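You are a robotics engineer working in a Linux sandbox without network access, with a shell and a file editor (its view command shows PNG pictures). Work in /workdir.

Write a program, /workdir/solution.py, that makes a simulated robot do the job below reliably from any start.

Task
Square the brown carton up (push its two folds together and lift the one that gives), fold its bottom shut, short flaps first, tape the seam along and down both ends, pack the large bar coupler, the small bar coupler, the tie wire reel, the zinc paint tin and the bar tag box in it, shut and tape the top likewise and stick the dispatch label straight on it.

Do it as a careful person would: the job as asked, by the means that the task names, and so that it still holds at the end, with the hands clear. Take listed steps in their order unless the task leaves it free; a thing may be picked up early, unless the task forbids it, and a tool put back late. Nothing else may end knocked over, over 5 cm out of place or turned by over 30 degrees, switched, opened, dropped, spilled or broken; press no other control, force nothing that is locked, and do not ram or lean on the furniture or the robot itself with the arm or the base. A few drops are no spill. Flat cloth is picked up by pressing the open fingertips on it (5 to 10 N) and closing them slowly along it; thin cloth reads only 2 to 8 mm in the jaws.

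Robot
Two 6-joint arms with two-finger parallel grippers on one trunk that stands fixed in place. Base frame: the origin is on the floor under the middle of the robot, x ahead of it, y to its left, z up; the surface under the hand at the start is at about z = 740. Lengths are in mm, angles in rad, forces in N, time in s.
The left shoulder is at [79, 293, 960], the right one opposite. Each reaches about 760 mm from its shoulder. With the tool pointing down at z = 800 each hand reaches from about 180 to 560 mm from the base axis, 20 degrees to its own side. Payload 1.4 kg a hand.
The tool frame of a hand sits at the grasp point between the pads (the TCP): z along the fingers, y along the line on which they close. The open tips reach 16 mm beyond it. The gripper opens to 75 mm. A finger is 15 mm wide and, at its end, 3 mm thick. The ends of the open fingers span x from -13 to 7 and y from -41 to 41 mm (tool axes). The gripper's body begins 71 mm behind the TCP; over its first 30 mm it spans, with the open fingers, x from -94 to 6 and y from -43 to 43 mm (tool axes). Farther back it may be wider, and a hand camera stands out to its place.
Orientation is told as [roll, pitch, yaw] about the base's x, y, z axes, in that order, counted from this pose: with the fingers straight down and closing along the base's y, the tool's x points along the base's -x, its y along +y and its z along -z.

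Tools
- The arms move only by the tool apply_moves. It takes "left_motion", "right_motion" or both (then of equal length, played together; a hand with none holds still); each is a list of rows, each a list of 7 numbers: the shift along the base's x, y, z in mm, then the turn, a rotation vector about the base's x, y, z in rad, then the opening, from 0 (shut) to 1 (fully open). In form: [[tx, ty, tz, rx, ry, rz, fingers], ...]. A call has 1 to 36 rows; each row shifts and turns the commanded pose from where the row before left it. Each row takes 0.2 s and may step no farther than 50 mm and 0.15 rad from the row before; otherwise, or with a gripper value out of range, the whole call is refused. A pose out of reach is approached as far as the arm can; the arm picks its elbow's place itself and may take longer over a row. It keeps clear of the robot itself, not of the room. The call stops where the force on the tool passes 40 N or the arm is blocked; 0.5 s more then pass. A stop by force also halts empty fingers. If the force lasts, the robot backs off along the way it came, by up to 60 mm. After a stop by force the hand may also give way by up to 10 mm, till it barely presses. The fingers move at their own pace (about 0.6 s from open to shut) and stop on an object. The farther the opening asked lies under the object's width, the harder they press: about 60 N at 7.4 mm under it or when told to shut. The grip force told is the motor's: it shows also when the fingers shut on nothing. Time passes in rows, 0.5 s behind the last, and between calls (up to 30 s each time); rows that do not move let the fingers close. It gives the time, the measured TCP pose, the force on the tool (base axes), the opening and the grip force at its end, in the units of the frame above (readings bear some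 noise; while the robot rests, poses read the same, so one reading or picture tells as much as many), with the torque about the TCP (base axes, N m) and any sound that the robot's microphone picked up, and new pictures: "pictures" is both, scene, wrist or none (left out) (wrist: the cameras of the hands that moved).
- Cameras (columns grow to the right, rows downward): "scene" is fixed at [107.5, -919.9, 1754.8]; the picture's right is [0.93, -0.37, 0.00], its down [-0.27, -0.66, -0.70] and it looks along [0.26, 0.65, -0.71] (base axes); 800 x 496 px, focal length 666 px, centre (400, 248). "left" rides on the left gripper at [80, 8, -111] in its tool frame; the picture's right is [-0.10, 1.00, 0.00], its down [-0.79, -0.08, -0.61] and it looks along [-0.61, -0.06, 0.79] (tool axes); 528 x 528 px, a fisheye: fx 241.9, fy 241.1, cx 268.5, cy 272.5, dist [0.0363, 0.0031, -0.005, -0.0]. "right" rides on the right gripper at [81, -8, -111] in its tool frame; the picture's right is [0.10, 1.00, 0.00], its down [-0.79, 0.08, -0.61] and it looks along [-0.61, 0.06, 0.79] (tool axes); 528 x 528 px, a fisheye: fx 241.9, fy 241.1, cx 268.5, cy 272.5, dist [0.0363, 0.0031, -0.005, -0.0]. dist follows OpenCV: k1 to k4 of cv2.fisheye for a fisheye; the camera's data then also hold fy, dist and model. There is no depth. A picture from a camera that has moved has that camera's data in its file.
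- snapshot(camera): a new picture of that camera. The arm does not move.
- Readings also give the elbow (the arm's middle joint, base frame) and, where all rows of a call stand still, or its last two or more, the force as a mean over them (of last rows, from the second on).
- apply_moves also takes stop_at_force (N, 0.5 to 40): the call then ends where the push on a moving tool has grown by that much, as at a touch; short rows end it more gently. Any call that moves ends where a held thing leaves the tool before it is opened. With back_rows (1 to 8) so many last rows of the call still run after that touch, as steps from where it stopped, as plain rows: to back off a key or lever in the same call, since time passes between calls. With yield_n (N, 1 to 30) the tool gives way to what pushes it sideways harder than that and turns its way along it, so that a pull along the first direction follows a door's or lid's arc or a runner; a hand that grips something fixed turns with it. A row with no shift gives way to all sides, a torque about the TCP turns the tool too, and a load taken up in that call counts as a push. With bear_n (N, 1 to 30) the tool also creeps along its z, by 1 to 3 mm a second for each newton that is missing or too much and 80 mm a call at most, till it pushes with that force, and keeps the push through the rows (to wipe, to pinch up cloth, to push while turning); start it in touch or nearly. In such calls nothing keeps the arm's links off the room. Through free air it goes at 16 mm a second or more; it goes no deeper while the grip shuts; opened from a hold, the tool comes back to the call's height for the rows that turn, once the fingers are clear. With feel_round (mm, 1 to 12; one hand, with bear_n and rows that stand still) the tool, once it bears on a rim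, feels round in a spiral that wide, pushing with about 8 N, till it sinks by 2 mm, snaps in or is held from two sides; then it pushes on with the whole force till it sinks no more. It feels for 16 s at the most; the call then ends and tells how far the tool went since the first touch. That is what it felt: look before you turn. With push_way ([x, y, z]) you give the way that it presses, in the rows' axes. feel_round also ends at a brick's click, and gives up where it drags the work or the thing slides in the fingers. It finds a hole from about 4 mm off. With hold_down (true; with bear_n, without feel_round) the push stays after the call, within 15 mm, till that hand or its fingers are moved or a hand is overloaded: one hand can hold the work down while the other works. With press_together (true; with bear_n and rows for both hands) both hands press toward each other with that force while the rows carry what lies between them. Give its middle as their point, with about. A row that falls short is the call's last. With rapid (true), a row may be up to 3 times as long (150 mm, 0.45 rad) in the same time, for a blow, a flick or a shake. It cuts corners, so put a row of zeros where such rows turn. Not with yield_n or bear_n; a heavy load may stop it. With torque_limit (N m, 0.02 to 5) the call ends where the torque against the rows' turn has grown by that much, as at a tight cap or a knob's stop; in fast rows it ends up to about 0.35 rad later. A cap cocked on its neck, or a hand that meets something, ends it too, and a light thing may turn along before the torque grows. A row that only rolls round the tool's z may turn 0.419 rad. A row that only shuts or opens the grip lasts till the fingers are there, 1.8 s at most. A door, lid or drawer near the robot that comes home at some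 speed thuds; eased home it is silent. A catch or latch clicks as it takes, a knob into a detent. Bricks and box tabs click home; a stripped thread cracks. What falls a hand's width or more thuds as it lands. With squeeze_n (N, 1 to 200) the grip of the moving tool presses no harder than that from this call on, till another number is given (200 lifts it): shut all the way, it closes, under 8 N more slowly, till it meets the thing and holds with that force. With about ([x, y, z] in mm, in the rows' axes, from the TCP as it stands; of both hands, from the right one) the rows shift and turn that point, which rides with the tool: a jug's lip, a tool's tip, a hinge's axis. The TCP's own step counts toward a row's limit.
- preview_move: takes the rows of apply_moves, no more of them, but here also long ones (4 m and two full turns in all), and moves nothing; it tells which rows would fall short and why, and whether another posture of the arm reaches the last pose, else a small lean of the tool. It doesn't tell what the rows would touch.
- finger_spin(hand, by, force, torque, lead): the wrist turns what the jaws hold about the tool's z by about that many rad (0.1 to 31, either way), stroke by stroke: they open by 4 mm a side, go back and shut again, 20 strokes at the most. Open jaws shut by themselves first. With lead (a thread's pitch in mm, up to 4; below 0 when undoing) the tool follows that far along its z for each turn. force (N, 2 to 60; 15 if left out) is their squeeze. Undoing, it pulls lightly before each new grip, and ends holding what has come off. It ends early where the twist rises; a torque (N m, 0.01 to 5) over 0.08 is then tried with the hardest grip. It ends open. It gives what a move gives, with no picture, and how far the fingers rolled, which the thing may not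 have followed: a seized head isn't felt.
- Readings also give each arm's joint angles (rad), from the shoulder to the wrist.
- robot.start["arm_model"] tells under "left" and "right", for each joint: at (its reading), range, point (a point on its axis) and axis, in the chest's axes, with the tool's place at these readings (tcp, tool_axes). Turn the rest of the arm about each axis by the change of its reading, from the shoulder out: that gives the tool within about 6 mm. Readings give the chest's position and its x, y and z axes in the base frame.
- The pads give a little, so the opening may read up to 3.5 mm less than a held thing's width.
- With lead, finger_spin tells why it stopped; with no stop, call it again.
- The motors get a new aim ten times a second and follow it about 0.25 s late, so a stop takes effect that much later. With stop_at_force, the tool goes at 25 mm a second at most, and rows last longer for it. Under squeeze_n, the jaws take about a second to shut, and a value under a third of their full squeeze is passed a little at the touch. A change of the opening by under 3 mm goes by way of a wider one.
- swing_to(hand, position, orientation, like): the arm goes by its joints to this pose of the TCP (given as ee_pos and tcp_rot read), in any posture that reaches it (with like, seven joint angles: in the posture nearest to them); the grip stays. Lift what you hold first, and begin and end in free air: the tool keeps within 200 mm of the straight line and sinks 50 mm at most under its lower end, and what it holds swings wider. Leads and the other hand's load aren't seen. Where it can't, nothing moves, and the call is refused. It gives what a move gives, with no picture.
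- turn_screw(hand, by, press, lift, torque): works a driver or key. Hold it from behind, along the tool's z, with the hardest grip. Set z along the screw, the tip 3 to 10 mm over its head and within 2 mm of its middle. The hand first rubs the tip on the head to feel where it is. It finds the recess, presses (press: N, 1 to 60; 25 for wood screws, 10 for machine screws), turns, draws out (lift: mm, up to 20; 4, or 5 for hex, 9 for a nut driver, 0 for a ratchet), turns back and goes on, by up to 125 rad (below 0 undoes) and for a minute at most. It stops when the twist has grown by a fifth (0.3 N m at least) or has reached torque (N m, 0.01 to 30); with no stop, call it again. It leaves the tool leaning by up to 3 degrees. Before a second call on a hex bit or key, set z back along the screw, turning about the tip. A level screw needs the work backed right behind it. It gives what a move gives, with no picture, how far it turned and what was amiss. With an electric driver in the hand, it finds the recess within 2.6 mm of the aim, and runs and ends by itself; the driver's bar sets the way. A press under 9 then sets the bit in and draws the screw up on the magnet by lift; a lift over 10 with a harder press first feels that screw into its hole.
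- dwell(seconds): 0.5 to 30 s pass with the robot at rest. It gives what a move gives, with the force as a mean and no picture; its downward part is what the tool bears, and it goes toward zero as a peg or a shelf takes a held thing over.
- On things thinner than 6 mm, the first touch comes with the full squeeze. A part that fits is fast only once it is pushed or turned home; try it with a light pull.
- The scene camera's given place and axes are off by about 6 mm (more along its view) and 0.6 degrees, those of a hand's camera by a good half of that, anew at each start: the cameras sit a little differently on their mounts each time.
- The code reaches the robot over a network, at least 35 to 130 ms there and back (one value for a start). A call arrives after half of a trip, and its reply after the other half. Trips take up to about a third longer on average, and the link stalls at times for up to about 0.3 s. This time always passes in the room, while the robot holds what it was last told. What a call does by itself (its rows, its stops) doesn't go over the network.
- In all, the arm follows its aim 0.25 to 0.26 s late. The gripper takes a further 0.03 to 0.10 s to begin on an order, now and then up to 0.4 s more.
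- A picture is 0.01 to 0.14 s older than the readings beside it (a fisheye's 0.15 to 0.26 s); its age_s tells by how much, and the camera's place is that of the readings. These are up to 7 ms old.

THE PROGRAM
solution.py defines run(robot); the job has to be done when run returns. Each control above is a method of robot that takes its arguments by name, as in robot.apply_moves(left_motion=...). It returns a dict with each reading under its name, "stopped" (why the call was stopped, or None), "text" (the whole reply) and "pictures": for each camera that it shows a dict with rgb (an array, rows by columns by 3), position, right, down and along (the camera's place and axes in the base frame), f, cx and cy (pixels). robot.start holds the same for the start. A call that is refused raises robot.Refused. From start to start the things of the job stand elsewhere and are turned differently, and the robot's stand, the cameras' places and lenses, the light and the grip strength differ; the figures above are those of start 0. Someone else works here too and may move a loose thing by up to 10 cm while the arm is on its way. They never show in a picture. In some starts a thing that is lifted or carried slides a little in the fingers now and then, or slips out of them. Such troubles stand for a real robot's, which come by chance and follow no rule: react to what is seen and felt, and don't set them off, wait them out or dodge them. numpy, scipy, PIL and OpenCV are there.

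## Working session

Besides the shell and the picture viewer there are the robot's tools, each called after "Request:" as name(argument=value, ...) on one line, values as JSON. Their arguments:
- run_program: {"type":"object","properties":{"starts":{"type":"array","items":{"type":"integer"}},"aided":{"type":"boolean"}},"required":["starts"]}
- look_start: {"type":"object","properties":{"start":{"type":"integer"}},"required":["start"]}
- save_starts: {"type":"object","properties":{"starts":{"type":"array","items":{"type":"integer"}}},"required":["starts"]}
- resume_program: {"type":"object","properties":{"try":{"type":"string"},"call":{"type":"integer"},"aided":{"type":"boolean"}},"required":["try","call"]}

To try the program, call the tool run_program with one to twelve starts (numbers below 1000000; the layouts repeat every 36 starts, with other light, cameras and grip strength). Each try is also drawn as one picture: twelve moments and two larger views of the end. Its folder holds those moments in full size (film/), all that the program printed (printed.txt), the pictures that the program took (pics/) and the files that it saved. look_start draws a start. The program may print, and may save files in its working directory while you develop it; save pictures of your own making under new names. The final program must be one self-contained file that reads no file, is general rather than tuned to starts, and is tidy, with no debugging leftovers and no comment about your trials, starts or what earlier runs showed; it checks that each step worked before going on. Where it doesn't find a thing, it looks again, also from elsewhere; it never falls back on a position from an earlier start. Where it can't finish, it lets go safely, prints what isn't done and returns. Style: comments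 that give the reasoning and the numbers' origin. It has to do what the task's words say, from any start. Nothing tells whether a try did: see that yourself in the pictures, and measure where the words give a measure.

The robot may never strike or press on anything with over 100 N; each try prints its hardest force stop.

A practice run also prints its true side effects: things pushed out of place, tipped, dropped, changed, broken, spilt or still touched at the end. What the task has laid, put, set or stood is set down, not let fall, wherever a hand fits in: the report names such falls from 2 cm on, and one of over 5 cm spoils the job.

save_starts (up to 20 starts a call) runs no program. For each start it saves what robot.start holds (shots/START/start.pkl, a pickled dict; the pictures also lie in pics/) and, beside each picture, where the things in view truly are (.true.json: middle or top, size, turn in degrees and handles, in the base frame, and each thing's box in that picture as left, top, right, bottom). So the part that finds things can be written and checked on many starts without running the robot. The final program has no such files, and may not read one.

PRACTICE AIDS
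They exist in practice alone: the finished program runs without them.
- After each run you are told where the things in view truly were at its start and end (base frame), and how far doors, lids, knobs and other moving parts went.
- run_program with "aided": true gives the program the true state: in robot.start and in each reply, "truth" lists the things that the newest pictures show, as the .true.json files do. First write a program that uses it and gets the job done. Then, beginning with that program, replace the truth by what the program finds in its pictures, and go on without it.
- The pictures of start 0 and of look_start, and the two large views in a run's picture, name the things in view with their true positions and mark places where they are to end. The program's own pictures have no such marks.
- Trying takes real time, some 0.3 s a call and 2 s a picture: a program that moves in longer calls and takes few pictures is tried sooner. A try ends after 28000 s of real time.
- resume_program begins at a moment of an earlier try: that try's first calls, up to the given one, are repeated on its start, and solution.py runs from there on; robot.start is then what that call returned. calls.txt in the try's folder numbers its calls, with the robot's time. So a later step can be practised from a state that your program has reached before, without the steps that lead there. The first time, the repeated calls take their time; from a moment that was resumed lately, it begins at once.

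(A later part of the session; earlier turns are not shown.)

```bash
cd /workdir; cat src/64_flaps.py src/66_tape.py
```

```text
# ---------------------------------------------------------------------------------------------
# Folding the flaps
# ---------------------------------------------------------------------------------------------

LEVER = 62.0  # so far from its crease a flap is handled
ENDS = ("carton left", "carton right", "carton upper left", "carton upper right")
SET = 0.55  # a flap springs back to this share of the angle to which it was bent


def on_short_flap(carton, arm, heading, dip, slant, angle, push=0.0, off=0.0, nearer=6.0):
    """The shut fingertips on the short flap at the arm's end. As the flap goes down the fingers
    get steeper, to stay within `slant` of its normal, and turn their flat side to it."""
    flap, steep = carton.flap(arm.name, angle), np.clip(angle - slant, dip, 78)
    return Aim(flap(5 + off, nearer * arm.side, LEVER),
               pointing(carton.yaw - arm.side * np.interp(steep, (dip, 62), (heading, 90)), steep),
               force=-push * flap.axes[:, 0])


def short_flap_way(carton, depths, arm, *choice):
    """In to the arm's depth, back out to 100 degrees, and out of the far long flap's way.
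    A crease resists most at 60 degrees, and less once it has broken."""
    at, start = partial(on_short_flap, carton, arm, *choice), carton.upper[SIDES.index(arm.name)]
    fresh = ((0, 12, 32, 60, 80, 100, 155), (0.5, 3, 5, 6.5, 5.5, 3, 4.6))
    pushes = fresh if start < 30 else ((start, 155), (0.5, 4.6))
    angles = np.r_[np.linspace(start, 100, 11), np.linspace(100, depths[arm.name], 8)[1:]]
    return ([at(start, off=25)] + [at(a, np.interp(a, *pushes)) for a in angles]
            + [at(a, (a - SET * angles[-1]) / 20) for a in angles[:9:-2][1:]] + [at(100, 1), at(100, 1, nearer=30)])


SHORT_FLAP_CHOICES = list(itertools.product(range(50, 101, 5), (15, 22, 30, 38), (15, 30, 45, 60, 82)))


def on_long_flap(carton, side, dip, angle, push=0.0, gap=0.0, off=0.0):
    """The left hand's pinch on the left end of a long flap, 28 mm deep. It pushes down, and as the
    crease resists with up to 0.6 N m, it twists, too."""
    sign = 1 if side == "far" else -1
    point = carton.flap(side, angle)(0, sign * (LENGTH / 2 - 28 + off), LEVER)
    return Aim(point, carton.ground.axes @ ry(-sign * angle) @ pointing(-90, dip), gap, -push * UP,
               torque=-sign * 0.09 * push * min(angle / 60, 1) * carton.ground.axes[:, 1])


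def long_flap_way(carton, side, dip, depth):
    at, start = partial(on_long_flap, carton, side, dip), carton.upper[SIDES.index(side)]
    return [at(start, gap=45, off=55), at(start, gap=45),
            *[at(a, 5.5) for a in np.linspace(start, depth, 12)], at(65, 3), at(45),
            at(45, gap=26), at(45, gap=26, off=55)]


# Beyond a depth of 82 degrees the lower finger would meet the end wall.
LONG_FLAP_CHOICES = list(itertools.product(range(-12, 31, 6), (82, 79, 76)))


def fold_long_flap(rig, side):
    left = rig.left

    def way(_, *choice):
        return long_flap_way(rig.carton, side, *choice)

    chosen = line_up(rig, lambda views: locate_carton(rig, views + look(rig, "scene"), (3, 0, 0, 3, 3)),
                     way, LONG_FLAP_CHOICES, [left], lambda dip, depth: abs(dip) / 4 - 3 * depth,
                     ignore=("carton",))
    print("  long", side, chosen[left])  # DEV
    aims = way(left, *chosen[left])
    rig.move({left: aims[:2]})
    rig.grip(left, 0)
    rig.move({left: aims[2:-4]}, 60)
    peek()  # DEV
    rig.move({left: aims[-4:-2]}, 60)
    rig.grip(left, aims[-1].gap)
    rig.move({left: aims[-1:]})
    rig.note(rig.carton.folded(**{side: 44}))


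def fold_in(rig, packed=False):
    """Fold the short flaps of the upper mouth in, and break the creases of the long ones.

    The long flaps pass the short ones only if these lie level, and so they stay only after being
    bent almost against the wall. Over the goods there is no room for that: there the right hand
    holds its flap down until the first long flap locks it."""
    left, right = rig.arms
    depths = {"left": 155, "right": 120 if packed else 155}

    def way(arm, *choice):
        return short_flap_way(rig.carton, depths, arm, *choice)

    chosen = line_up(rig, lambda views: locate_carton(rig, views + look(rig, "scene"), (3, 3, 3, 0, 0)),
                     way, SHORT_FLAP_CHOICES, rig.arms,
                     lambda heading, dip, slant: (abs(heading - 90) + abs(dip - 30) + slant / 2) / 8,
                     least=-8, ignore=ENDS, beside=False)
    print("  short", chosen.values())  # DEV
    ways = {arm: way(arm, *chosen[arm]) for arm in rig.arms}
    rig.move({arm: ways[arm][:12] for arm in rig.arms}, 45)
    peek()  # DEV
    rig.move({arm: ways[arm][12:19] for arm in rig.arms}, 45)
    peek()  # DEV
    rig.move({left: ways[left][19:-1], right: ways[right][19:]}, 70)
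    rig.move({left: [on_short_flap(rig.carton, left, *chosen[left], a, off=15) for a in (90, 50, 10)]})
    rig.note(rig.carton.folded(left=90, right=90))
    fold_long_flap(rig, "far")
    rig.move({right: [on_short_flap(rig.carton, right, *chosen[right], a, off=15)
                      for a in (90, 50, 10, -10)]})


def crease_long_flaps(rig):
    """Bend the long flaps until they stay so low that one open hand spans the gap between them.
    Bending one shoves the short flaps against the other, which may raise that again."""
    for _ in range(6):
        locate_carton(rig, look(rig, "scene", "left", "right"), (3, 0, 0, 8, 8))
        peek()  # DEV
        near, far = rig.carton.upper[2:]
        if near + far > 80 and min(near, far) > 36:
            return
        fold_long_flap(rig, "near" if near < far else "far")
    raise Setback("the long flaps keep springing back")
# ---------------------------------------------------------------------------------------------
# Taping
# ---------------------------------------------------------------------------------------------

# The gun is held across its handle, 50 mm ahead of its middle, with the tool's x to the nose.
GUN_IN_HAND = Frame(vec(-50, 0, -7), rx(180))
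GUN_WEIGHT, GUN_CENTRE = 4.0, vec(112, 15, 0)
# The roller's way, counted from the middle of the seam: the corners begin and end, the tape ends.
CORNER_RADIUS = ROLLER_RADIUS + 6
CORNER_IN = LENGTH / 2 + CARD - 6
CORNER_OUT = CORNER_IN + CORNER_RADIUS * math.pi / 2
TAPE_END = CORNER_OUT + 42  # half way down, where the tape from the other mouth begins
HOLD_DOWN = 16.0  # pressed on the bench with this, the carton does not slide away from the roller


def on_seam(carton, held, way, slope, push=0.0, off=0.0):
    """The gun's roller so far along its way from right to left. At a `slope` of 90 degrees the
    gun's nose points down, at 0 to the right. Unrolling the tape takes 0.7 N."""
    level = np.clip(way, -CORNER_IN, CORNER_IN)
    bend = np.clip((way - level) / CORNER_RADIUS, -math.pi / 2, math.pi / 2)
    surface = carton.frame.child((0, level, LONG_RIM + CARD / 2 - 6), about(0, -bend))
    return Aim(surface(0, way - level - bend * CORNER_RADIUS, CORNER_RADIUS + off),
               carton.frame.axes @ pointing(0, 0, slope - 90) @ rx(180) @ held.axes.T,
               force=surface.axes @ vec(0, min(push, 0.7), -push), at=held.world(ROLLER))


def taping_way(carton, held):
    """Up the right end and on to the top, along the seam, down the left end, and away until the
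    tape parts, 100 mm from where it sticks. It sticks from some 4 N on. The roller is lifted round
    the corners, where the long flaps' ends would catch it."""
    def high(*rows):
        return [on_seam(carton, held, *row) for row in rows]

    def low(*rows):
        """With the hand between the robot's beam below and the left arm above. At over 22
        degrees the blade would scrape the left wall."""
        rises = [880 - on_seam(carton, held, way, 0).point[2] for way, *_ in rows]
        return [on_seam(carton, held, way, np.clip(rise / 3, -12, 22), *rest)
                for rise, (way, *rest) in zip(rises, rows)]
    top, side = CORNER_IN - 12, CORNER_OUT + 5
    corner = [(top, 5), (top, 0), *[(way, 0, 5) for way in np.linspace(top + 5, side - 3, 6)],
              (side, 0), (side, 5)]
    return (high((-TAPE_END, 106, 0, 40), (-TAPE_END, 106), (-TAPE_END, 106, 5),
                 *[(-way, np.interp(way, (top, side), (95, 106)), *rest)
                   for way, *rest in corner[::-1]], (-70, 87, 5)),
            high((0, 50, 5), (50, 15, 5)) + low((top - 8, 5)),
            low(*corner, (TAPE_END, 5), (TAPE_END,), (TAPE_END - 10, 0, 35)),
            high((CORNER_OUT + 15, 30, 0, 70), (CORNER_OUT - 6, 45, 0, 92)))


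def on_both_flaps(carton, along, dip, angle, above=0.0):
    """The left hand's open fingertips on both long flaps, 68 mm from their creases."""
    return Aim(carton.frame(0, along, LONG_RIM + 7 + 68 * cos(angle) + above),
               pointing(carton.yaw - 90, dip), min(WIDTH + CARD - 136 * sin(angle), FULL_GAP),
               -np.interp(angle, (45, 85, 90), (0, 8, HOLD_DOWN)) * UP)


def shutting_way(carton, along, dip):
    return [on_both_flaps(carton, along, dip, 45, 40),
            *[on_both_flaps(carton, along, dip, angle) for angle in range(45, 91, 5)]]


SHUTTING_CHOICES = list(itertools.product((30, 45, 60, 75), (35, 40, 45, 50)))


def steadying_way(carton, across, along, heading, dip, roll):
    """The left fingertips press the carton on the bench, so that it does not give way."""
    aim = Aim(carton.frame(across, along, LONG_RIM + 5), pointing(heading, dip, roll))
    return [aim.shifted(30 * UP), aim, aim.but(force=-HOLD_DOWN * UP)]


STEADYING_CHOICES = list(itertools.product((-30, 0, 30), (-20, 10, 40), range(-70, -19, 10),
                                           range(25, 66, 10), range(-60, 121, 30)))


def swung(gun, angle):
    """The gun after its handle has been pushed round. It turns about the far rim of its hub."""
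    middle = gun.frame(140, 26, 0)
    place = middle + rz(angle) @ (gun.frame.origin - middle)
    return replace(gun, x=place[0], y=place[1], yaw=gun.yaw + angle)


def at_gun(gun, held=GUN_IN_HAND, gap=0.0):
    return Aim(gun.frame(*GUN_CENTRE), gun.frame.axes @ held.axes.T, gap, at=held.world(GUN_CENTRE))


def gun_way(gun, skew):
    """The wrist cannot roll far enough to face the handle squarely. So the open fingers come
    down astride it at a `skew`, and swing it round by that much."""
    grip = at_gun(swung(gun, skew), gap=48)
    astride = grip.shifted(gun.frame(50, 0, 0) - swung(gun, skew).frame(50, 0, 0)).but(gap=FULL_GAP)
    return [astride.shifted(70 * UP), astride, grip, grip.shifted(45 * UP)]


SKEWS = [(skew,) for skew in range(-40, 61, 2)]


def fetch_gun(rig):
    right = rig.right

    def way(_, skew):
        return gun_way(rig.things[GUN], skew)

    skew, = line_up(rig, partial(locate, rig, GUN), way, SKEWS, [right], lambda skew: 2 * abs(skew),
                    least=4, ignore=(GUN,), touch=("bench",))[right]
    print("  gun", skew)  # DEV
    rig.gun_home = rig.gun_home or rig.things[GUN]
    aims = way(right, skew)
    rig.move({right: [aims[1].shifted(35 * UP)]})
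    rig.settle(right, within=2.5)
    rig.move({right: aims[1:3]}, 45)
    rig.note(swung(rig.things[GUN], skew))
    rig.grasp(right, GUN, 20, GUN_IN_HAND, GUN_WEIGHT, GUN_CENTRE)
    rig.move({right: [aims[3].but(gap=0)]}, 45)


def check_gun(rig):
    """See by its roll of tape how the gun lies in the hand: it may slide or tilt on the pads."""
    right, held = rig.right, rig.right.load.frame

    def slid(x):
        return Frame(vec(x[0], 0, x[1]), ry(x[2])).child(held.origin, held.axes)
    result = fit(look(rig, "right"),
                 lambda x: rig.gun_home.prisms(right.tool.child(slid(x).origin, slid(x).axes))[1:2],
                 (8, 4, 3), 14, spacing=6)
    print("  in hand", result.x, result.support)  # DEV
    if result.support < 0.5:
        raise Setback("the gun has turned in the fingers")
    right.load = replace(right.load, frame=slid(result.x))


def return_gun(rig):
    """Lay the gun down, and with the open fingers swing it back to how it was found."""
    right = rig.right
    skew, = rig.best(right, partial(gun_way, rig.gun_home), SKEWS, lambda skew: 2 * abs(skew),
                     touch=("bench",))
    above, astride, grip, lifted = gun_way(rig.gun_home, skew)
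    laid = at_gun(swung(rig.gun_home, skew), right.load.frame)
    rig.travel({right: lifted.but(gap=0)}, pace=0.6)
    rig.move({right: [laid.shifted(12 * UP), laid, laid.but(force=-3 * UP)]}, 35)
    rig.release(right, swung(rig.gun_home, skew), grip.gap)
    play = np.clip(skew, -10, 10) * rig.gun_home.frame.axes[:, 1]  # of the handle between the fingers
    rig.move({right: [grip, astride.shifted(play).but(gap=grip.gap), astride, above]}, 45)
    peek("right")  # DEV
    print("  gun back", rig.gun_home, locate(rig, GUN, look(rig, "right", "scene")))  # DEV
    rig.note(rig.gun_home)
    rig.gun_home = None


def roll(rig, aims):
    """Lead the roller through the aims while the left hand takes up half of its sideways push."""
    left, right = rig.arms
    rig.move({right: aims, left: [left.aim.but(force=-HOLD_DOWN * UP - aim.force * (0.5, 0.5, 0))
                                  for aim in aims]}, 30)
    if norm(right.lag) > 15:
        raise Setback("the roller has left its way")


def check_tape(rig):
    """Look for tape, which is twice as warm in colour as card, on the seam and both ends."""
    frame, views = rig.carton.frame, look(rig, "scene")
    for where, normal, spots in (
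            ("right end", -frame.axes[:, 1], [(0, -LENGTH / 2 - CARD, z) for z in (15, 25, 35)]),
            ("left end", frame.axes[:, 1], [(0, LENGTH / 2 + CARD, z) for z in (15, 25, 35)]),
            ("seam", UP, [(x, y, LONG_RIM + 2) for x in (-8, 8) for y in range(-105, 106, 15)])):
        spots = frame.world(np.array(spots))
        for _ in range(4):
            good = [view for view in views if view.sees(spots).all()
                    and (unit(view.frame.origin - spots) @ normal).min() > 0.3]
            if any((view.colours(view.project(spots)[None])[..., 0] > 0.76).all() for view in good):
                break
            views = look_afresh(rig, spots.mean(0), normal)
        else:
            raise Setback(f"there is no tape on the {where}")


def tape(rig):
    """Hold the long flaps shut and run the gun over the seam and both ends."""
    left, right = rig.arms
    if not right.load:
        fetch_gun(rig)
    rig.travel({right: taping_way(rig.carton, right.load.frame)[0][0]}, pace=0.6)
    chosen = line_up(rig, lambda views: locate_carton(rig, views + look(rig, "scene"), (2, 0, 0, 3, 3)),
                     lambda _, *choice: shutting_way(rig.carton, *choice), SHUTTING_CHOICES, [left],
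                     lambda along, dip: (along + abs(dip - 45)) / 8, ignore=("carton",))[left]
    print("  shut", chosen)  # DEV
    check_gun(rig)
    rig.move({left: shutting_way(rig.carton, *chosen)[:1]})
    rig.settle(left, within=2.5)
    rig.move({left: shutting_way(rig.carton, *chosen)}, 50)
    carton = rig.note(replace(rig.carton, upper=SHUT))
    first, middle, last, away = taping_way(carton, right.load.frame)
    steady = rig.best(left, partial(steadying_way, carton), STEADYING_CHOICES,
                      lambda across, along, *_: (abs(across) - along) / 8,
                      touch=("carton",), beside=[middle[-1], last[4], last[-3], last[-1]])
    print("  steady", steady)  # DEV
    for part in (first[:3], first[3:4], first[4:]):
        roll(rig, part)
    rig.move({left: [left.aim.eased(), left.aim.eased().shifted(60 * UP)]})
    rig.travel({left: PARKED["left"]})
    rig.move({right: middle}, 45)
    rig.travel({left: steadying_way(carton, *steady)[0]}, berth=12)
    rig.move({left: steadying_way(carton, *steady)}, 50)
    for part in (last[:-3], last[-3:]):
        roll(rig, part)
    rig.move({left: steadying_way(carton, *steady)[::-1]})
    rig.travel({left: PARKED["left"]}, berth=12)
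    rig.move({right: away}, 60)
    return_gun(rig)
    check_tape(rig)
```

```bash
cd /workdir; cat src/68_pack.py src/90_run.py; cat dev/b.py dev/tail.py dev/x_truth.py dev/o dev/mk.py dev/tr.py dev/pic.py dev/dry.py
```

```text
# ---------------------------------------------------------------------------------------------
# Packing
# ---------------------------------------------------------------------------------------------

# Between the upright flaps the hand has little room, and the left end must stay free for the short
# flap there to be bent down. This layout leaves the most room by the shapes of hand and goods.
# For each good: the turn of the grip (see at_good) and the choice for `stowing`.
SLOTS = {LARGE: (90, vec(-14, -97, 91, 36, -2, 3, 8)), SMALL: (0, vec(35, 24, 91, -4, -15, -12, -8)),
         REEL: (0, vec(50, -43, 129, 20, -10, -10, 2)), TIN: (0, vec(-20, -50, 89, 18, -2, 4, 10)),
         TAGS: (0, vec(-19, 13, 90, -9, 0, 1, 16))}
WEIGHTS = {LARGE: 3.2, SMALL: 1.5, REEL: 1.5, TIN: 1.2, TAGS: 0.6}


def grip_width(name, turn):
    return SIZES[name][0 if turn > 45 else 1]


def at_good(good, turn, pitch, lean=0.0, play=20.0):
    """The open fingers around a good, their tips 5 mm above its foot. At a `turn` of 0 they close
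    across it, at 90 on its ends. `pitch` tilts the hand alone, `lean` the good with it."""
    width, height = grip_width(good.name, turn), SIZES[good.name][2]
    return Aim(vec(good.x, good.y, good.foot + (height * cos(lean) + width * abs(sin(lean))) / 2),
               rz(good.yaw + turn) @ rx(lean) @ ry(pitch) @ DOWNWARD, min(width + play, FULL_GAP),
               at=vec(-2.5, 0, TIP[2] - (height / 2 - 5) / cos(pitch)))


def fetching_way(good, turn, pitch, spin=0.0):
    aim = at_good(replace(good, yaw=good.yaw + spin), turn, pitch)
    return [aim.shifted(80 * UP), aim.shifted((SIZES[good.name][2] + 3) * UP), aim]


def spins(name):
    """The turns about the upright after which a good looks the same."""
    return range(0, 360, 15 if name in ROUND else 180)


def fetching_room(rig, arm, goods, grip):
    """For each of these places of a good, the room that the hand has to take or leave it there."""
    name = goods[0].name
    ways = [fetching_way(good, *grip, spin)[::2] for good in goods for spin in spins(name)]
    return rig.rate(arm, ways, ignore=(name, "carton lower"), touch=("bench",),
                    beside=False).reshape(len(goods), -1).max(1)


def fetch(rig, arm, name, grip):
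    def way(_, spin):
        return fetching_way(rig.things[name], *grip, spin)

    park(rig, rig.other(arm))
    spin, = line_up(rig, partial(locate, rig, name), way, [(spin,) for spin in spins(name)], [arm],
                    ignore=(name, "carton lower"), touch=("bench",))[arm]
    above, over, around = way(arm, spin)
    rig.move({arm: [over]})
    rig.settle(arm, within=2)
    rig.move({arm: [around]}, 45)
    if norm(arm.lag) > 9:
        raise Setback(f"a finger has come down on the {name}")
    held = Frame(around.at, around.axes.T @ rz(rig.things[name].yaw + spin))
    rig.grasp(arm, name, grip_width(name, grip[0]), held, WEIGHTS[name])
    rig.move({arm: [above.but(gap=0)]})


def put(rig, arm, good, down, up):
    """Set the held good down by the way `down`, and leave it by the way `up`."""
    shut = [aim.but(gap=0) for aim in down]
    low = [aim for aim in shut if aim.point[2] < shut[-1].point[2] + 20]
    rig.move({arm: shut[:-len(low)]})
    rig.settle(arm, within=2)
    rig.move({arm: [*low, low[-1].but(force=-2 * UP)]}, 45)
    if norm(arm.lag) > 12:
        raise Setback(f"the {good.name} has come down on something")
    rig.release(arm, good, down[-1].gap)
    rig.move({arm: up})


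def free_places(rig, name):
    """Places on the bench for a good, with room for the fingers around it."""
    points = np.array(list(itertools.product(range(180, 600, 20), range(-160, 500, 20), [BENCH + 15])))
    room = np.min([shape.distance(points) for shape in rig.obstacles((name,))], 0)
    return [Thing(name, x, y, 0) for x, y, _ in points[(room > 58) & (rig.bench.distance(points) < -50)]]


def shift(rig, name, places, merits):
    """The left hand moves a good to the best of the places that it can. It returns if it could."""
    left, options = rig.left, []
    for grip in itertools.product((0, 90) if name in (LARGE, SMALL) else (0,), range(-48, 25, 12)):
        here = fetching_room(rig, left, [rig.things[name]], grip)[0]
        if here > 2 and places:
            room = np.minimum(here, fetching_room(rig, left, places, grip))
            scores = np.where(room > 2, room + merits - abs(grip[1]) / 12 - grip[0] / 45, -np.inf)
            options.append((scores.max(), scores.argmax(), grip))
    score, index, grip = max(options, default=(-np.inf, 0, 0))
    if score == -np.inf:
        return False
    print("  shift", name, grip, I([places[index].x, places[index].y, places[index].yaw, score]))  # DEV
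    fetch(rig, left, name, grip)
    way = partial(fetching_way, places[index], *grip)
    aims = way(*rig.best(left, way, [(spin,) for spin in spins(name)], least=-5, touch=("bench",)))
    rig.travel({left: aims[0].but(gap=0)}, pace=0.7)
    put(rig, left, places[index], aims, aims[:1])
    return True


def stowing(carton, name, choice):
    """The good in its place, and the ways down and up again. It comes down a little beside its
    place, where there is more room, and goes the rest just above the floor."""
    x, y, heading, pitch, lean, *beside = choice
    turn = SLOTS[name][0]
    good = Thing(name, *carton.ground(x, y, 0)[:2], carton.yaw + heading - turn, FLOOR)
    aim, step = at_good(good, turn, pitch, lean, play=8), carton.ground.axes @ vec(*beside, 0)
    # High up, the wrist cannot bend far enough to point straight down.
    shaft = [aim.shifted(step + z * UP).but(axes=ry(-tilt) @ aim.axes)
             for z, tilt in ((215, 20), (170, 10), (120, 0), (45, 0))]
    return (good, [*shaft, aim.shifted(step + 6 * UP), aim.shifted(4 * UP), aim],
            [aim.shifted(33 * UP), *shaft[::-1]])


def plan_stowing(rig, name):
    """Suit a good's slot to where the carton and the other goods are: the best of many random
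    choices are kept, and new ones drawn around them."""
    carton, right, slot = rig.carton, rig.right, SLOTS[name][1]
    others = [shape for shape in rig.obstacles((name, "carton lower", "carton upper"))
              if shape.distance(carton.frame.origin) < 150]
    rules = {"touch": ("bench",), "beside": False}

    def rooms(choices):
        goods, downs, ups = zip(*[stowing(carton, name, choice) for choice in choices])
        hulls = np.array([good.prisms()[0].hull() for good in goods])
        steps = np.array([down[-3].point - down[-1].point for down in downs])
        # Brushing something sideways does no harm, coming down on it does.
        return np.min([
            rig.rate(right, [down[:5] for down in downs], ignore=("carton lower", *GOODS), **rules),
            rig.rate(right, [[down[-3], down[-1], up[0]] for down, up in zip(downs, ups)],
                     ignore=("carton lower", name), **rules) + 5,
            flap_room(carton, hulls) - 2,
            *[shape.distance(hulls).min(1) + 6 for shape in others],
            *[shape.distance(hulls + steps[:, None]).min(1) for shape in others]], 0)

    best = [(-np.inf, -np.inf, slot)]
    for width in (0, *np.geomspace(1, 0.2, 6)):
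        choices = np.array([best[i % len(best)][2] for i in range(60 if width else 1)])
        choices += rig.random.normal(0, width * vec(3, 3, 7, 3, 3, 4, 4), choices.shape)
        room = rooms(choices)
        merits = (np.minimum(room, 8) + 0.3 * room
                  - np.abs(choices - slot) @ vec(0.4, 0.4, 0.02, 0.1, 0.1, 0, 0))
        best = sorted(best + list(zip(merits, room, choices)), key=lambda each: -each[0])[:5]
    print("  stow", name, I(best[0][:2]), I(best[0][2]))  # DEV
    if best[0][1] < -4:
        raise Setback(f"there is no room for the {name} in the carton")
    return best[0][2]


def flap_room(carton, hulls):
    """How far goods keep from where the left flap swings."""
    return norm(carton.flap("left", 0).local(hulls)[..., ::2]).min(-1) - FLAP


def pass_on(rig, name, grips):
    """The left hand lays a good where the right one can take it with one of the grips."""
    places = sorted(free_places(rig, name), key=lambda place: math.hypot(place.x - 340, place.y))
    places = [replace(place, yaw=yaw) for place in places[:40]
              for yaw in range(0, 180, 180 if name in ROUND else 15)]
    for grip in grips:
        room = fetching_room(rig, rig.right, places, grip)
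        good = np.argsort(-room.round(), kind="stable")[:min((room > 9).sum(), 20 if name in ROUND else 120)]
        if shift(rig, name, [places[i] for i in good], room[good]):
            return
    raise Setback(f"the {name} cannot be passed to the right hand")


def pack_one(rig, name):
    right, (turn, slot) = rig.right, SLOTS[name]
    # Held by its ends, a coupler may be set down on the next of its six flats.
    grips = [(turn, slot[3] - 60), (turn, slot[3])][turn == 0:]
    for _ in range(3):
        room = [fetching_room(rig, right, [rig.things[name]], grip)[0] for grip in grips]
        if max(room) > 4:
            break
        pass_on(rig, name, grips)
    fetch(rig, right, name, grips[np.argmax(np.minimum(room, 10))])
    line_up(rig, lambda views: locate_carton(rig, views + look(rig, "scene")),
            lambda _: [stowing(rig.carton, name, slot)[1][0].but(gap=0)], [()], [right])
    put(rig, right, *stowing(rig.carton, name, plan_stowing(rig, name)))
    good = rig.things[name]
    found = search(rig, look(rig, "right", "scene"), name, good.frame.origin, 25, FLOOR)
    print("  want", good.frame.origin, "seen", found and found.frame.origin, "true", TRUTH.get(name, {}).get("centre"), true_carton())  # DEV


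def pack(rig):
    for name in SLOTS:
        if rig.things[name].foot < FLOOR:
            pack_one(rig, name)
# ---------------------------------------------------------------------------------------------
# The job
# ---------------------------------------------------------------------------------------------

STEPS = (("survey", survey), ("square", square_up), ("stand", stand_up), ("fold", lambda rig: (fold_in(rig), crease_long_flaps(rig))), ("tape", tape),
         ("turn", turn_over), ("pack", pack), ("fold top", lambda rig: (fold_in(rig, True), crease_long_flaps(rig))), ("tape top", tape))


def run(robot):
    rig = Rig(robot)
    for _, step in STEPS:
        step(rig)
#!/usr/bin/env python3
"""b.py final | b.py [-x extra.py] [-r rundir step] [-u upto] [-v]"""
import sys,glob,pickle,zlib,base64
a=sys.argv[1:]
s='\n\n'.join(open(f).read() for f in sorted(glob.glob('/workdir/src/*.py')))
if 'final' in a: s=''.join(l for l in s.splitlines(True) if not l.rstrip().endswith('# DEV'))
else:
    s+=open('/workdir/dev/tail.py').read()
    if '-v' in a: s+='VERBOSE=True\n'
    if '-t' in a: s+=f'LIMIT={a[a.index("-t")+1]}\n'
    if '-u' in a: s+=f'UPTO={a[a.index("-u")+1]}\n'
    if '-r' in a:
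        i=a.index('-r');cp=pickle.load(open(f'/workdir/runs/{a[i+1]}/log.pkl','rb'))['cps'][int(a[i+2])]
        s+=f'RESUME={base64.b64encode(zlib.compress(pickle.dumps(cp)))!r}\n';print('resume',a[i+1],'call',cp[1])
    if '-x' in a: s+=open(a[a.index('-x')+1]).read()
open('/workdir/solution.py','w').write(s);compile(s,'solution.py','exec')


# ---- development harness (never part of the final file) ----
import io, os, pickle, sys, time, traceback, base64, zlib
np.set_printoptions(precision=1, suppress=True, linewidth=220)
def I(v): return ','.join(f'{x:.0f}' for x in v)
class _P(pickle.Pickler):
    def persistent_id(s,o):
        if isinstance(o,Tap): return '@robot'
        if isinstance(o,type) and globals().get(o.__name__) is o and o.__module__==Rig.__module__: return o.__name__
def _dumps(o):
    f=io.BytesIO();_P(f).dump(o);return f.getvalue()
def _loads(b,robot=None):
    u=pickle.Unpickler(io.BytesIO(b));u.persistent_load=lambda k:robot if k=='@robot' else globals()[k];return u.load()
TRUTH={};T0=time.time();LIMIT=900
class Tap:
    def __init__(s,robot,n=0):
        s._r=robot;s.start=robot.start;s.Refused=robot.Refused;s.n=n;s.log=[];s.last=robot.start;s.pics=0;s.note(robot.start)
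    def note(s,o):
        for t in o.get('truth') or []: TRUTH[t['name'].replace('brown carton ','')]=dict(t,call=s.n)
        if 'left_ee_pos' in o: s.last=o
        odd={x:y for x,y in o.items() if x not in('stopped','text','time_s','truth','pictures','chest position','chest axes','arm_model','taken') and not x.startswith(('left_','right_')) and 'joints allow' not in x}
        if odd or o.get('stopped'): print('   **',s.n,o.get('stopped') or '',str(odd)[:260])
    def __getattr__(s,k):
        def f(**a):
            if time.time()-T0>LIMIT: raise RuntimeError('watchdog')
            o=getattr(s._r,k)(**a);s.n+=1;s.pics+=len(o.get('pictures') or ());s.note(o);return o
        return f
VERBOSE=False;VIEWS=[];FRIC=[];RESUME=None;HOOK=None;UPTO=99;RIG=None
_play=Rig.play
def _play2(s,tracks,**k):
    before={a:a.sent for a in tracks}
    _play(s,tracks,**k)
    for a,(q,e,g) in tracks.items(): FRIC.append((a.name,s.robot.n,np.vstack([before[a],a.commands(q,e)+a.trim])[-12:],a.read,e[-1]))
Rig.play=_play2
def tell(rig,*arms,tag=''):
    for a in arms or rig.arms: print(f' {rig.robot.n} {tag} {a.name[0]} at',I(a.tool(*a.aim.at)),'lag',I(a.lag),I(np.degrees(turn_between(a.aim.axes,a.tool.axes))),'F',I(rig.robot.last[a.name+'_wrist_force']),f'gap {a.gap:.1f}')
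_move=Rig.move
def _move2(s,ways,*a,**k):
    _move(s,ways,*a,**k)
    if VERBOSE: tell(s,*ways,tag=sys._getframe(1).f_code.co_name)
Rig.move=_move2
_vi=View.__init__
def _vi2(s,rig,camera,picture):
    _vi(s,rig,camera,picture)
    VIEWS.append(dict(camera=camera,call=rig.robot.n,pos=np.array(picture['position']),sum=int(s.rgb[::7,::7].sum()),rig=_dumps(rig),truth=dict(TRUTH)))
View.__init__=_vi2
def hinges():
    return ' '.join(f"{''.join(w[0] for w in n.split())}={t['now']:.0f}{'' if t['call']>=RIG.robot.n-3 else '?'}" for n,t in sorted(TRUTH.items(),key=lambda a:a[0].split()[::-1]) if 'now' in t)
def true_carton():
    c=TRUTH.get('brown carton')
    if not c: return None
    d=rz(c['yaw']+90)[:,0];d*=np.sign(d@(vec(*c['centre'])-RIG.carton.frame.origin));return I([*(vec(*c['centre'])-86.7*d)[:2],wrap(c['yaw']+90,180),c['tilt']])
def peek(*cams):
    look(RIG,*(cams or['scene']));c=TRUTH.get('brown carton',{});print('      truth',true_carton(),hinges())
def run(robot):
    global RIG
    so=sys.stdout;sys.stdout=f=open('out.txt','w');cps={};t0=time.time()
    try:
        if RESUME:
            first,n,blob,tr=pickle.loads(zlib.decompress(base64.b64decode(RESUME)));TRUTH.update(tr);tap=Tap(robot,n);rig=_loads(blob,tap)
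            for k,v in Rig(Tap(type('S',(),dict(start=robot.start if 'left_ee_pos' in robot.start else robot.dwell(seconds=.5),Refused=Exception)))).__dict__.items(): rig.__dict__.setdefault(k,v)
            tap.n+='left_ee_pos' not in robot.start
        else: first=0;tap=Tap(robot);rig=Rig(tap)
        RIG=rig
        for i in range(first,min(UPTO,len(STEPS))+1):
            cps[i]=(i,tap.n,_dumps(rig),dict(TRUTH))
            print(f'== {i}',STEPS[i][0] if i<len(STEPS) else 'END','call',tap.n,'t',tap.last.get('time_s'),'pics',tap.pics,'cpu %.0f wall %.0f'%(time.process_time(),time.time()-t0));f.flush()
            if HOOK: HOOK(rig,i)
            if i<min(UPTO,len(STEPS)): STEPS[i][1](rig)
    except Setback as e:
        print('SETBACK',e,[f'{x.name}:{x.lineno}' for x in traceback.extract_tb(e.__traceback__)[1:]]);tell(rig);peek('left','right','scene')
    except Exception: traceback.print_exc(file=f)
    finally:
        pickle.dump(dict(cps=cps,views=VIEWS,fric=FRIC,truth=TRUTH),open('log.pkl','wb'));f.close();sys.stdout=so

# use the truth when the search for a good is off by much, so that the run goes on
_locate=locate
def locate(rig,name,views,middle=None,reach=140):
    if name not in GOODS or middle is not None: return _locate(rig,name,views,middle,reach)
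    k=rig.things[name];t=search(rig,views,name,k.frame.origin,reach,k.foot);T=TRUTH[name]
    yaw=T['yaw']+90*(name in(LARGE,SMALL));u=Thing(name,T['centre'][0],T['centre'][1],k.yaw+(name not in ROUND)*wrap(yaw-k.yaw,180))
    print('  err',name,t and I([t.x-u.x,t.y-u.y,wrap(t.yaw-u.yaw)]))
    return rig.note(t if t and math.hypot(t.x-u.x,t.y-u.y)<9 and abs(wrap(t.yaw-u.yaw))<8 else u)
#!/bin/bash
# o [pattern] : out.txt of the latest run
n=$(ls /workdir/runs | sort | tail -1 | cut -d_ -f1)
for d in /workdir/runs/${n}_*; do echo "# $(basename $d)"; if [ -n "$1" ]; then grep -E "$1|SETBACK|Error|\*\*" $d/out.txt; else cat $d/out.txt; fi | cut -c1-200; done; date +%H:%M
# make a resume blob from a logged view:  mk.py run view step
import sys,pickle
run,i,step=sys.argv[1],int(sys.argv[2]),int(sys.argv[3])
p=f'/workdir/runs/{run}/log.pkl';L=pickle.load(open(p,'rb'));m=L['views'][i]
import os;os.makedirs(f'/workdir/tmp/cp',exist_ok=True)
pickle.dump(dict(cps={step:(step,m['call'],m['rig'],m['truth'])}),open('/workdir/tmp/cp/log.pkl','wb'));print(m['call'])
# tr.py run [from]: true hinge angles at each logged view
import pickle,sys
L=pickle.load(open(f'/workdir/runs/{sys.argv[1]}/log.pkl','rb'))
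a=int(sys.argv[2]) if len(sys.argv)>2 else 0;b=int(sys.argv[3]) if len(sys.argv)>3 else 10**9
for i,m in enumerate(L['views']):
    if a<=m['call']<=b: print(i,m['call'],m['camera'],' '.join(f"{''.join(w[0] for w in n.split())}={t['now']:.0f}" for n,t in sorted(m['truth'].items(),key=lambda a:a[0].split()[::-1]) if 'now' in t and t['call']==m['call']))
# pic.py run first last cols width : logged views with the carton model as known just after
exec(open('/workdir/dev/off.py').read())
r=Run(sys.argv[1]);n=len(r.meta);sel=eval(sys.argv[2]);ims=[];names=[]
for i in sel:
    i%=n;v=r.view(i);ims.append(v.rgb.copy());names.append(f"{i} c{r.meta[i]['call']}")
mont(ims,int(sys.argv[3]),int(sys.argv[4]),names)
# dry run of the steps on the stored layouts, perception stubbed out:  dry.py first last layouts...
exec(open('/workdir/dev/off.py').read())
look=lambda rig,*c:[]
def locate_carton(rig,views,hinges=None,*g): return rig.note(g[-1]) if g else rig.carton
def locate(rig,name,*a,**k): return rig.things[name]
def unfold(rig,hold,h):
    rig.move({a:[hold[a](11,0,11)] for a in rig.arms});return 11
if os.path.exists('/workdir/dev/stubs.py'): exec(open('/workdir/dev/stubs.py').read())
if __name__=='__main__':
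  for n in sys.argv[3:] or range(36):
    rig=checkpoint(n,int(sys.argv[1])) if '_' in str(n) else layout(int(n));o=[];t0=time.time()
    for name,step in STEPS[int(sys.argv[1]):int(sys.argv[2])+1]:
        try: step(rig);c=rig.carton;o.append(f"{rig.robot.last['time_s']:.0f}s")
        except Setback as e: o.append(f"{name} FAILS {e} "+' '.join(f'{x.name}:{x.lineno}' for x in traceback.extract_tb(e.__traceback__)[1:4]));break
    c=rig.carton;print(n,*o,I([c.x,c.y,c.yaw]),'cpu %.0f'%(time.time()-t0),flush=True)
```

```bash
cd /workdir; cat dev/off.py dev/stubs.py dev/drypack.py
```

```text
"""offline helpers: exec(open('/workdir/dev/off.py').read())"""
import os; os.environ['OPENBLAS_NUM_THREADS']='1'
import glob,json
from PIL import Image
for _f in sorted(glob.glob('/workdir/src/*.py'))+['/workdir/dev/tail.py']: exec(compile(open(_f).read(),_f,'exec'))
LIMIT=1e9
class Fake:
    class Refused(Exception): pass
    def __init__(s,start): s.start=dict(start); s.o={k:v for k,v in start.items() if k not in('pictures','arm_model')}; s.o['time_s']=0
    def apply_moves(s,**k):
        o=dict(s.o);n=0
        for h in('left','right'):
            p=np.array(o[h+'_ee_pos']);R=Rotation.from_euler('xyz',o[h+'_tcp_rot']).as_matrix()
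            for r in k.get(h+'_motion',[]):
                assert norm(r[:3])<50 and norm(r[3:6])<0.15,r
                p=p+r[:3];R=rotation(r[3:6])@R;o[h+'_finger_gap']=r[6]*75;n=len(k[h+'_motion'])
            o[h+'_ee_pos']=p;o[h+'_tcp_rot']=Rotation.from_matrix(R).as_euler('xyz')
        o['time_s']=round(o['time_s']+n*.2+.6,1);s.o=o;return o
    def snapshot(s,camera): return {'pictures':{camera:s.start['pictures'][camera]}}
    def dwell(s,seconds): return s.o
    def swing_to(s,**k): return s.o
def shot(n):
    global RIG
    RIG=Rig(Tap(Fake(pickle.load(open(f'/workdir/shots/{n}/start.pkl','rb')))));return RIG
class Run:
    def __init__(s,name):
        s.dir=f'/workdir/runs/{name}';s.log=pickle.load(open(s.dir+'/log.pkl','rb'));s.meta=s.log['views'];s.files={}
        for c in('left','right','scene'):
            fs=sorted(glob.glob(f'{s.dir}/pics/*_{c}.png'),key=lambda f:int(os.path.basename(f).split('_')[0]));ms=[i for i,m in enumerate(s.meta) if m['camera']==c]
            s.files.update(zip(ms,fs[len(fs)-len(ms):]))
    def rig(s,i): return _loads(s.meta[i]['rig'],shot(0).robot)
    def view(s,i,rig=None):
        f=s.files[i];p=json.load(open(f.replace('.png','.json')));p['rgb']=np.array(Image.open(f).convert('RGB'))
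        assert int(p['rgb'][::7,::7].sum())==s.meta[i]['sum'],f
        r=_loads(s.meta[i]['rig']);v=View.__new__(View);_vi(v,r,s.meta[i]['camera'],p)
        if rig: v.place(rig)
        v.index=i;return v
def draw(view,prisms,others=(),im=None,col=(255,0,255),spacing=6):
    im=view.rgb.copy() if im is None else im
    for u in view.outline(prisms,others,spacing)[2]: im[int(round(u[1])),int(round(u[0]))]=col
    return im
def mont(ims,cols,w,names=None,out='/workdir/tmp/a.png'):
    ims=[cv2.resize(i,(w,int(i.shape[0]*w/i.shape[1])),interpolation=cv2.INTER_AREA) for i in ims];h=max(i.shape[0] for i in ims)
    M=np.full((h*((len(ims)-1)//cols+1),w*cols,3),255,np.uint8)
    for k,i in enumerate(ims):
        if names: cv2.putText(i,str(names[k]),(2,12),0,.45,(255,255,0))
        M[k//cols*h:k//cols*h+i.shape[0],k%cols*w:k%cols*w+w]=i
    Image.fromarray(M).save(out)
def true_thing(T,name):
    t=T.get(name)
    if not t: return None
    off={LARGE:90,SMALL:90,TAGS:0,REEL:0,TIN:0,FEEDER:-90,LABEL:-90,GUN:0}[name]
    return Thing(name,t['centre'][0],t['centre'][1],t['yaw']+off,t['foot_top_z'][0])
def crop(v,p,mm,im=None,out=120):
    u=v.project(p);h=mm*v.lens['f']/norm(p-v.frame.origin);k=out/2/h
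    return cv2.warpAffine(v.rgb if im is None else im,np.array([[k,0,out/2-k*u[0]],[0,k,out/2-k*u[1]]]),(out,out),flags=cv2.INTER_CUBIC),(lambda px:(px-u)*k+out/2)
def cropdraw(v,prisms,mm,out=120,others=(),spacing=8,centre=None):
    im,f=crop(v,prisms[0].frame.origin if centre is None else centre,mm,out=out)
    for u in f(v.outline(prisms,others,spacing)[2]): cv2.circle(im,(int(round(u[0])),int(round(u[1]))),1 if out>150 else 0,(255,0,255),-1)
    return im
def load(name,step=1):
    r=Run(name);rig=_loads(r.log['cps'][step][2],shot(0).robot)
    if name.startswith('051'):
        rig.casts={}
        for m in r.meta: g=_loads(m['rig']);g.casts={};m['rig']=_dumps(g)
    return r,rig
import inspect
_s=open('/workdir/src/50_vision.py').read();_s=_s[_s.index('def fit('):_s.index('def hand_cameras')]
exec(_s.replace('def fit(','def fit_size(').replace("np.array([f.axes for f in frames])","np.array([p.frame.axes*p.extent/o.extent for p,o in zip(model(trial),prisms)])"))
def layout(n):
    rig=shot(n);rig.things,rig.bench,rig.fixtures=_loads(pickle.load(open('/workdir/tmp/lay2.pkl','rb'))[n]);return rig
def checkpoint(name,step):
    global RIG
    rig=load(name,step)[1];f=rig.robot._r
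    for a in rig.arms:
        p=Posture(a.side,a.sent[None]);f.o[a.name+'_ee_pos']=p.tcp[0];f.o[a.name+'_tcp_rot']=Rotation.from_matrix(p.axes[0]@DOWNWARD).as_euler('xyz')
    RIG=rig;return rig
peek=lambda *a:None
_g=Rig.grasp
def _g2(s,arm,name,width,*a,**k):
    s.grip=lambda arm,gap,**o:(setattr(arm,'gap',width),setattr(arm,'aim',arm.aim.but(gap=0)));_g(s,arm,name,width,*a,**k);del s.grip
Rig.grasp=_g2
check_gun=check_tape=lambda rig:None
Arm.lag=property(lambda s:ZERO)
search=lambda *a:None;TRUTH['inside top']=dict(centre=0,yaw=0)
__name__='x';exec(open('/workdir/dev/dry.py').read())
for n in sys.argv[1:]:
    rig=layout(int(n));rig.note(Carton(465,-150,5,False,90,OPEN,SHUT));t0=time.time()
    try: park(rig,*rig.arms);pack(rig);print(n,'OK',rig.robot.last['time_s'],'cpu %.0f'%(time.time()-t0))
    except Setback as e: print(n,'FAILS',e,[f'{x.name}:{x.lineno}' for x in traceback.extract_tb(e.__traceback__)[1:5]],{k[:5]:I([t.x,t.y,t.yaw]) for k,t in rig.things.items() if k in GOODS+(FEEDER,) and t.foot<FLOOR})
```

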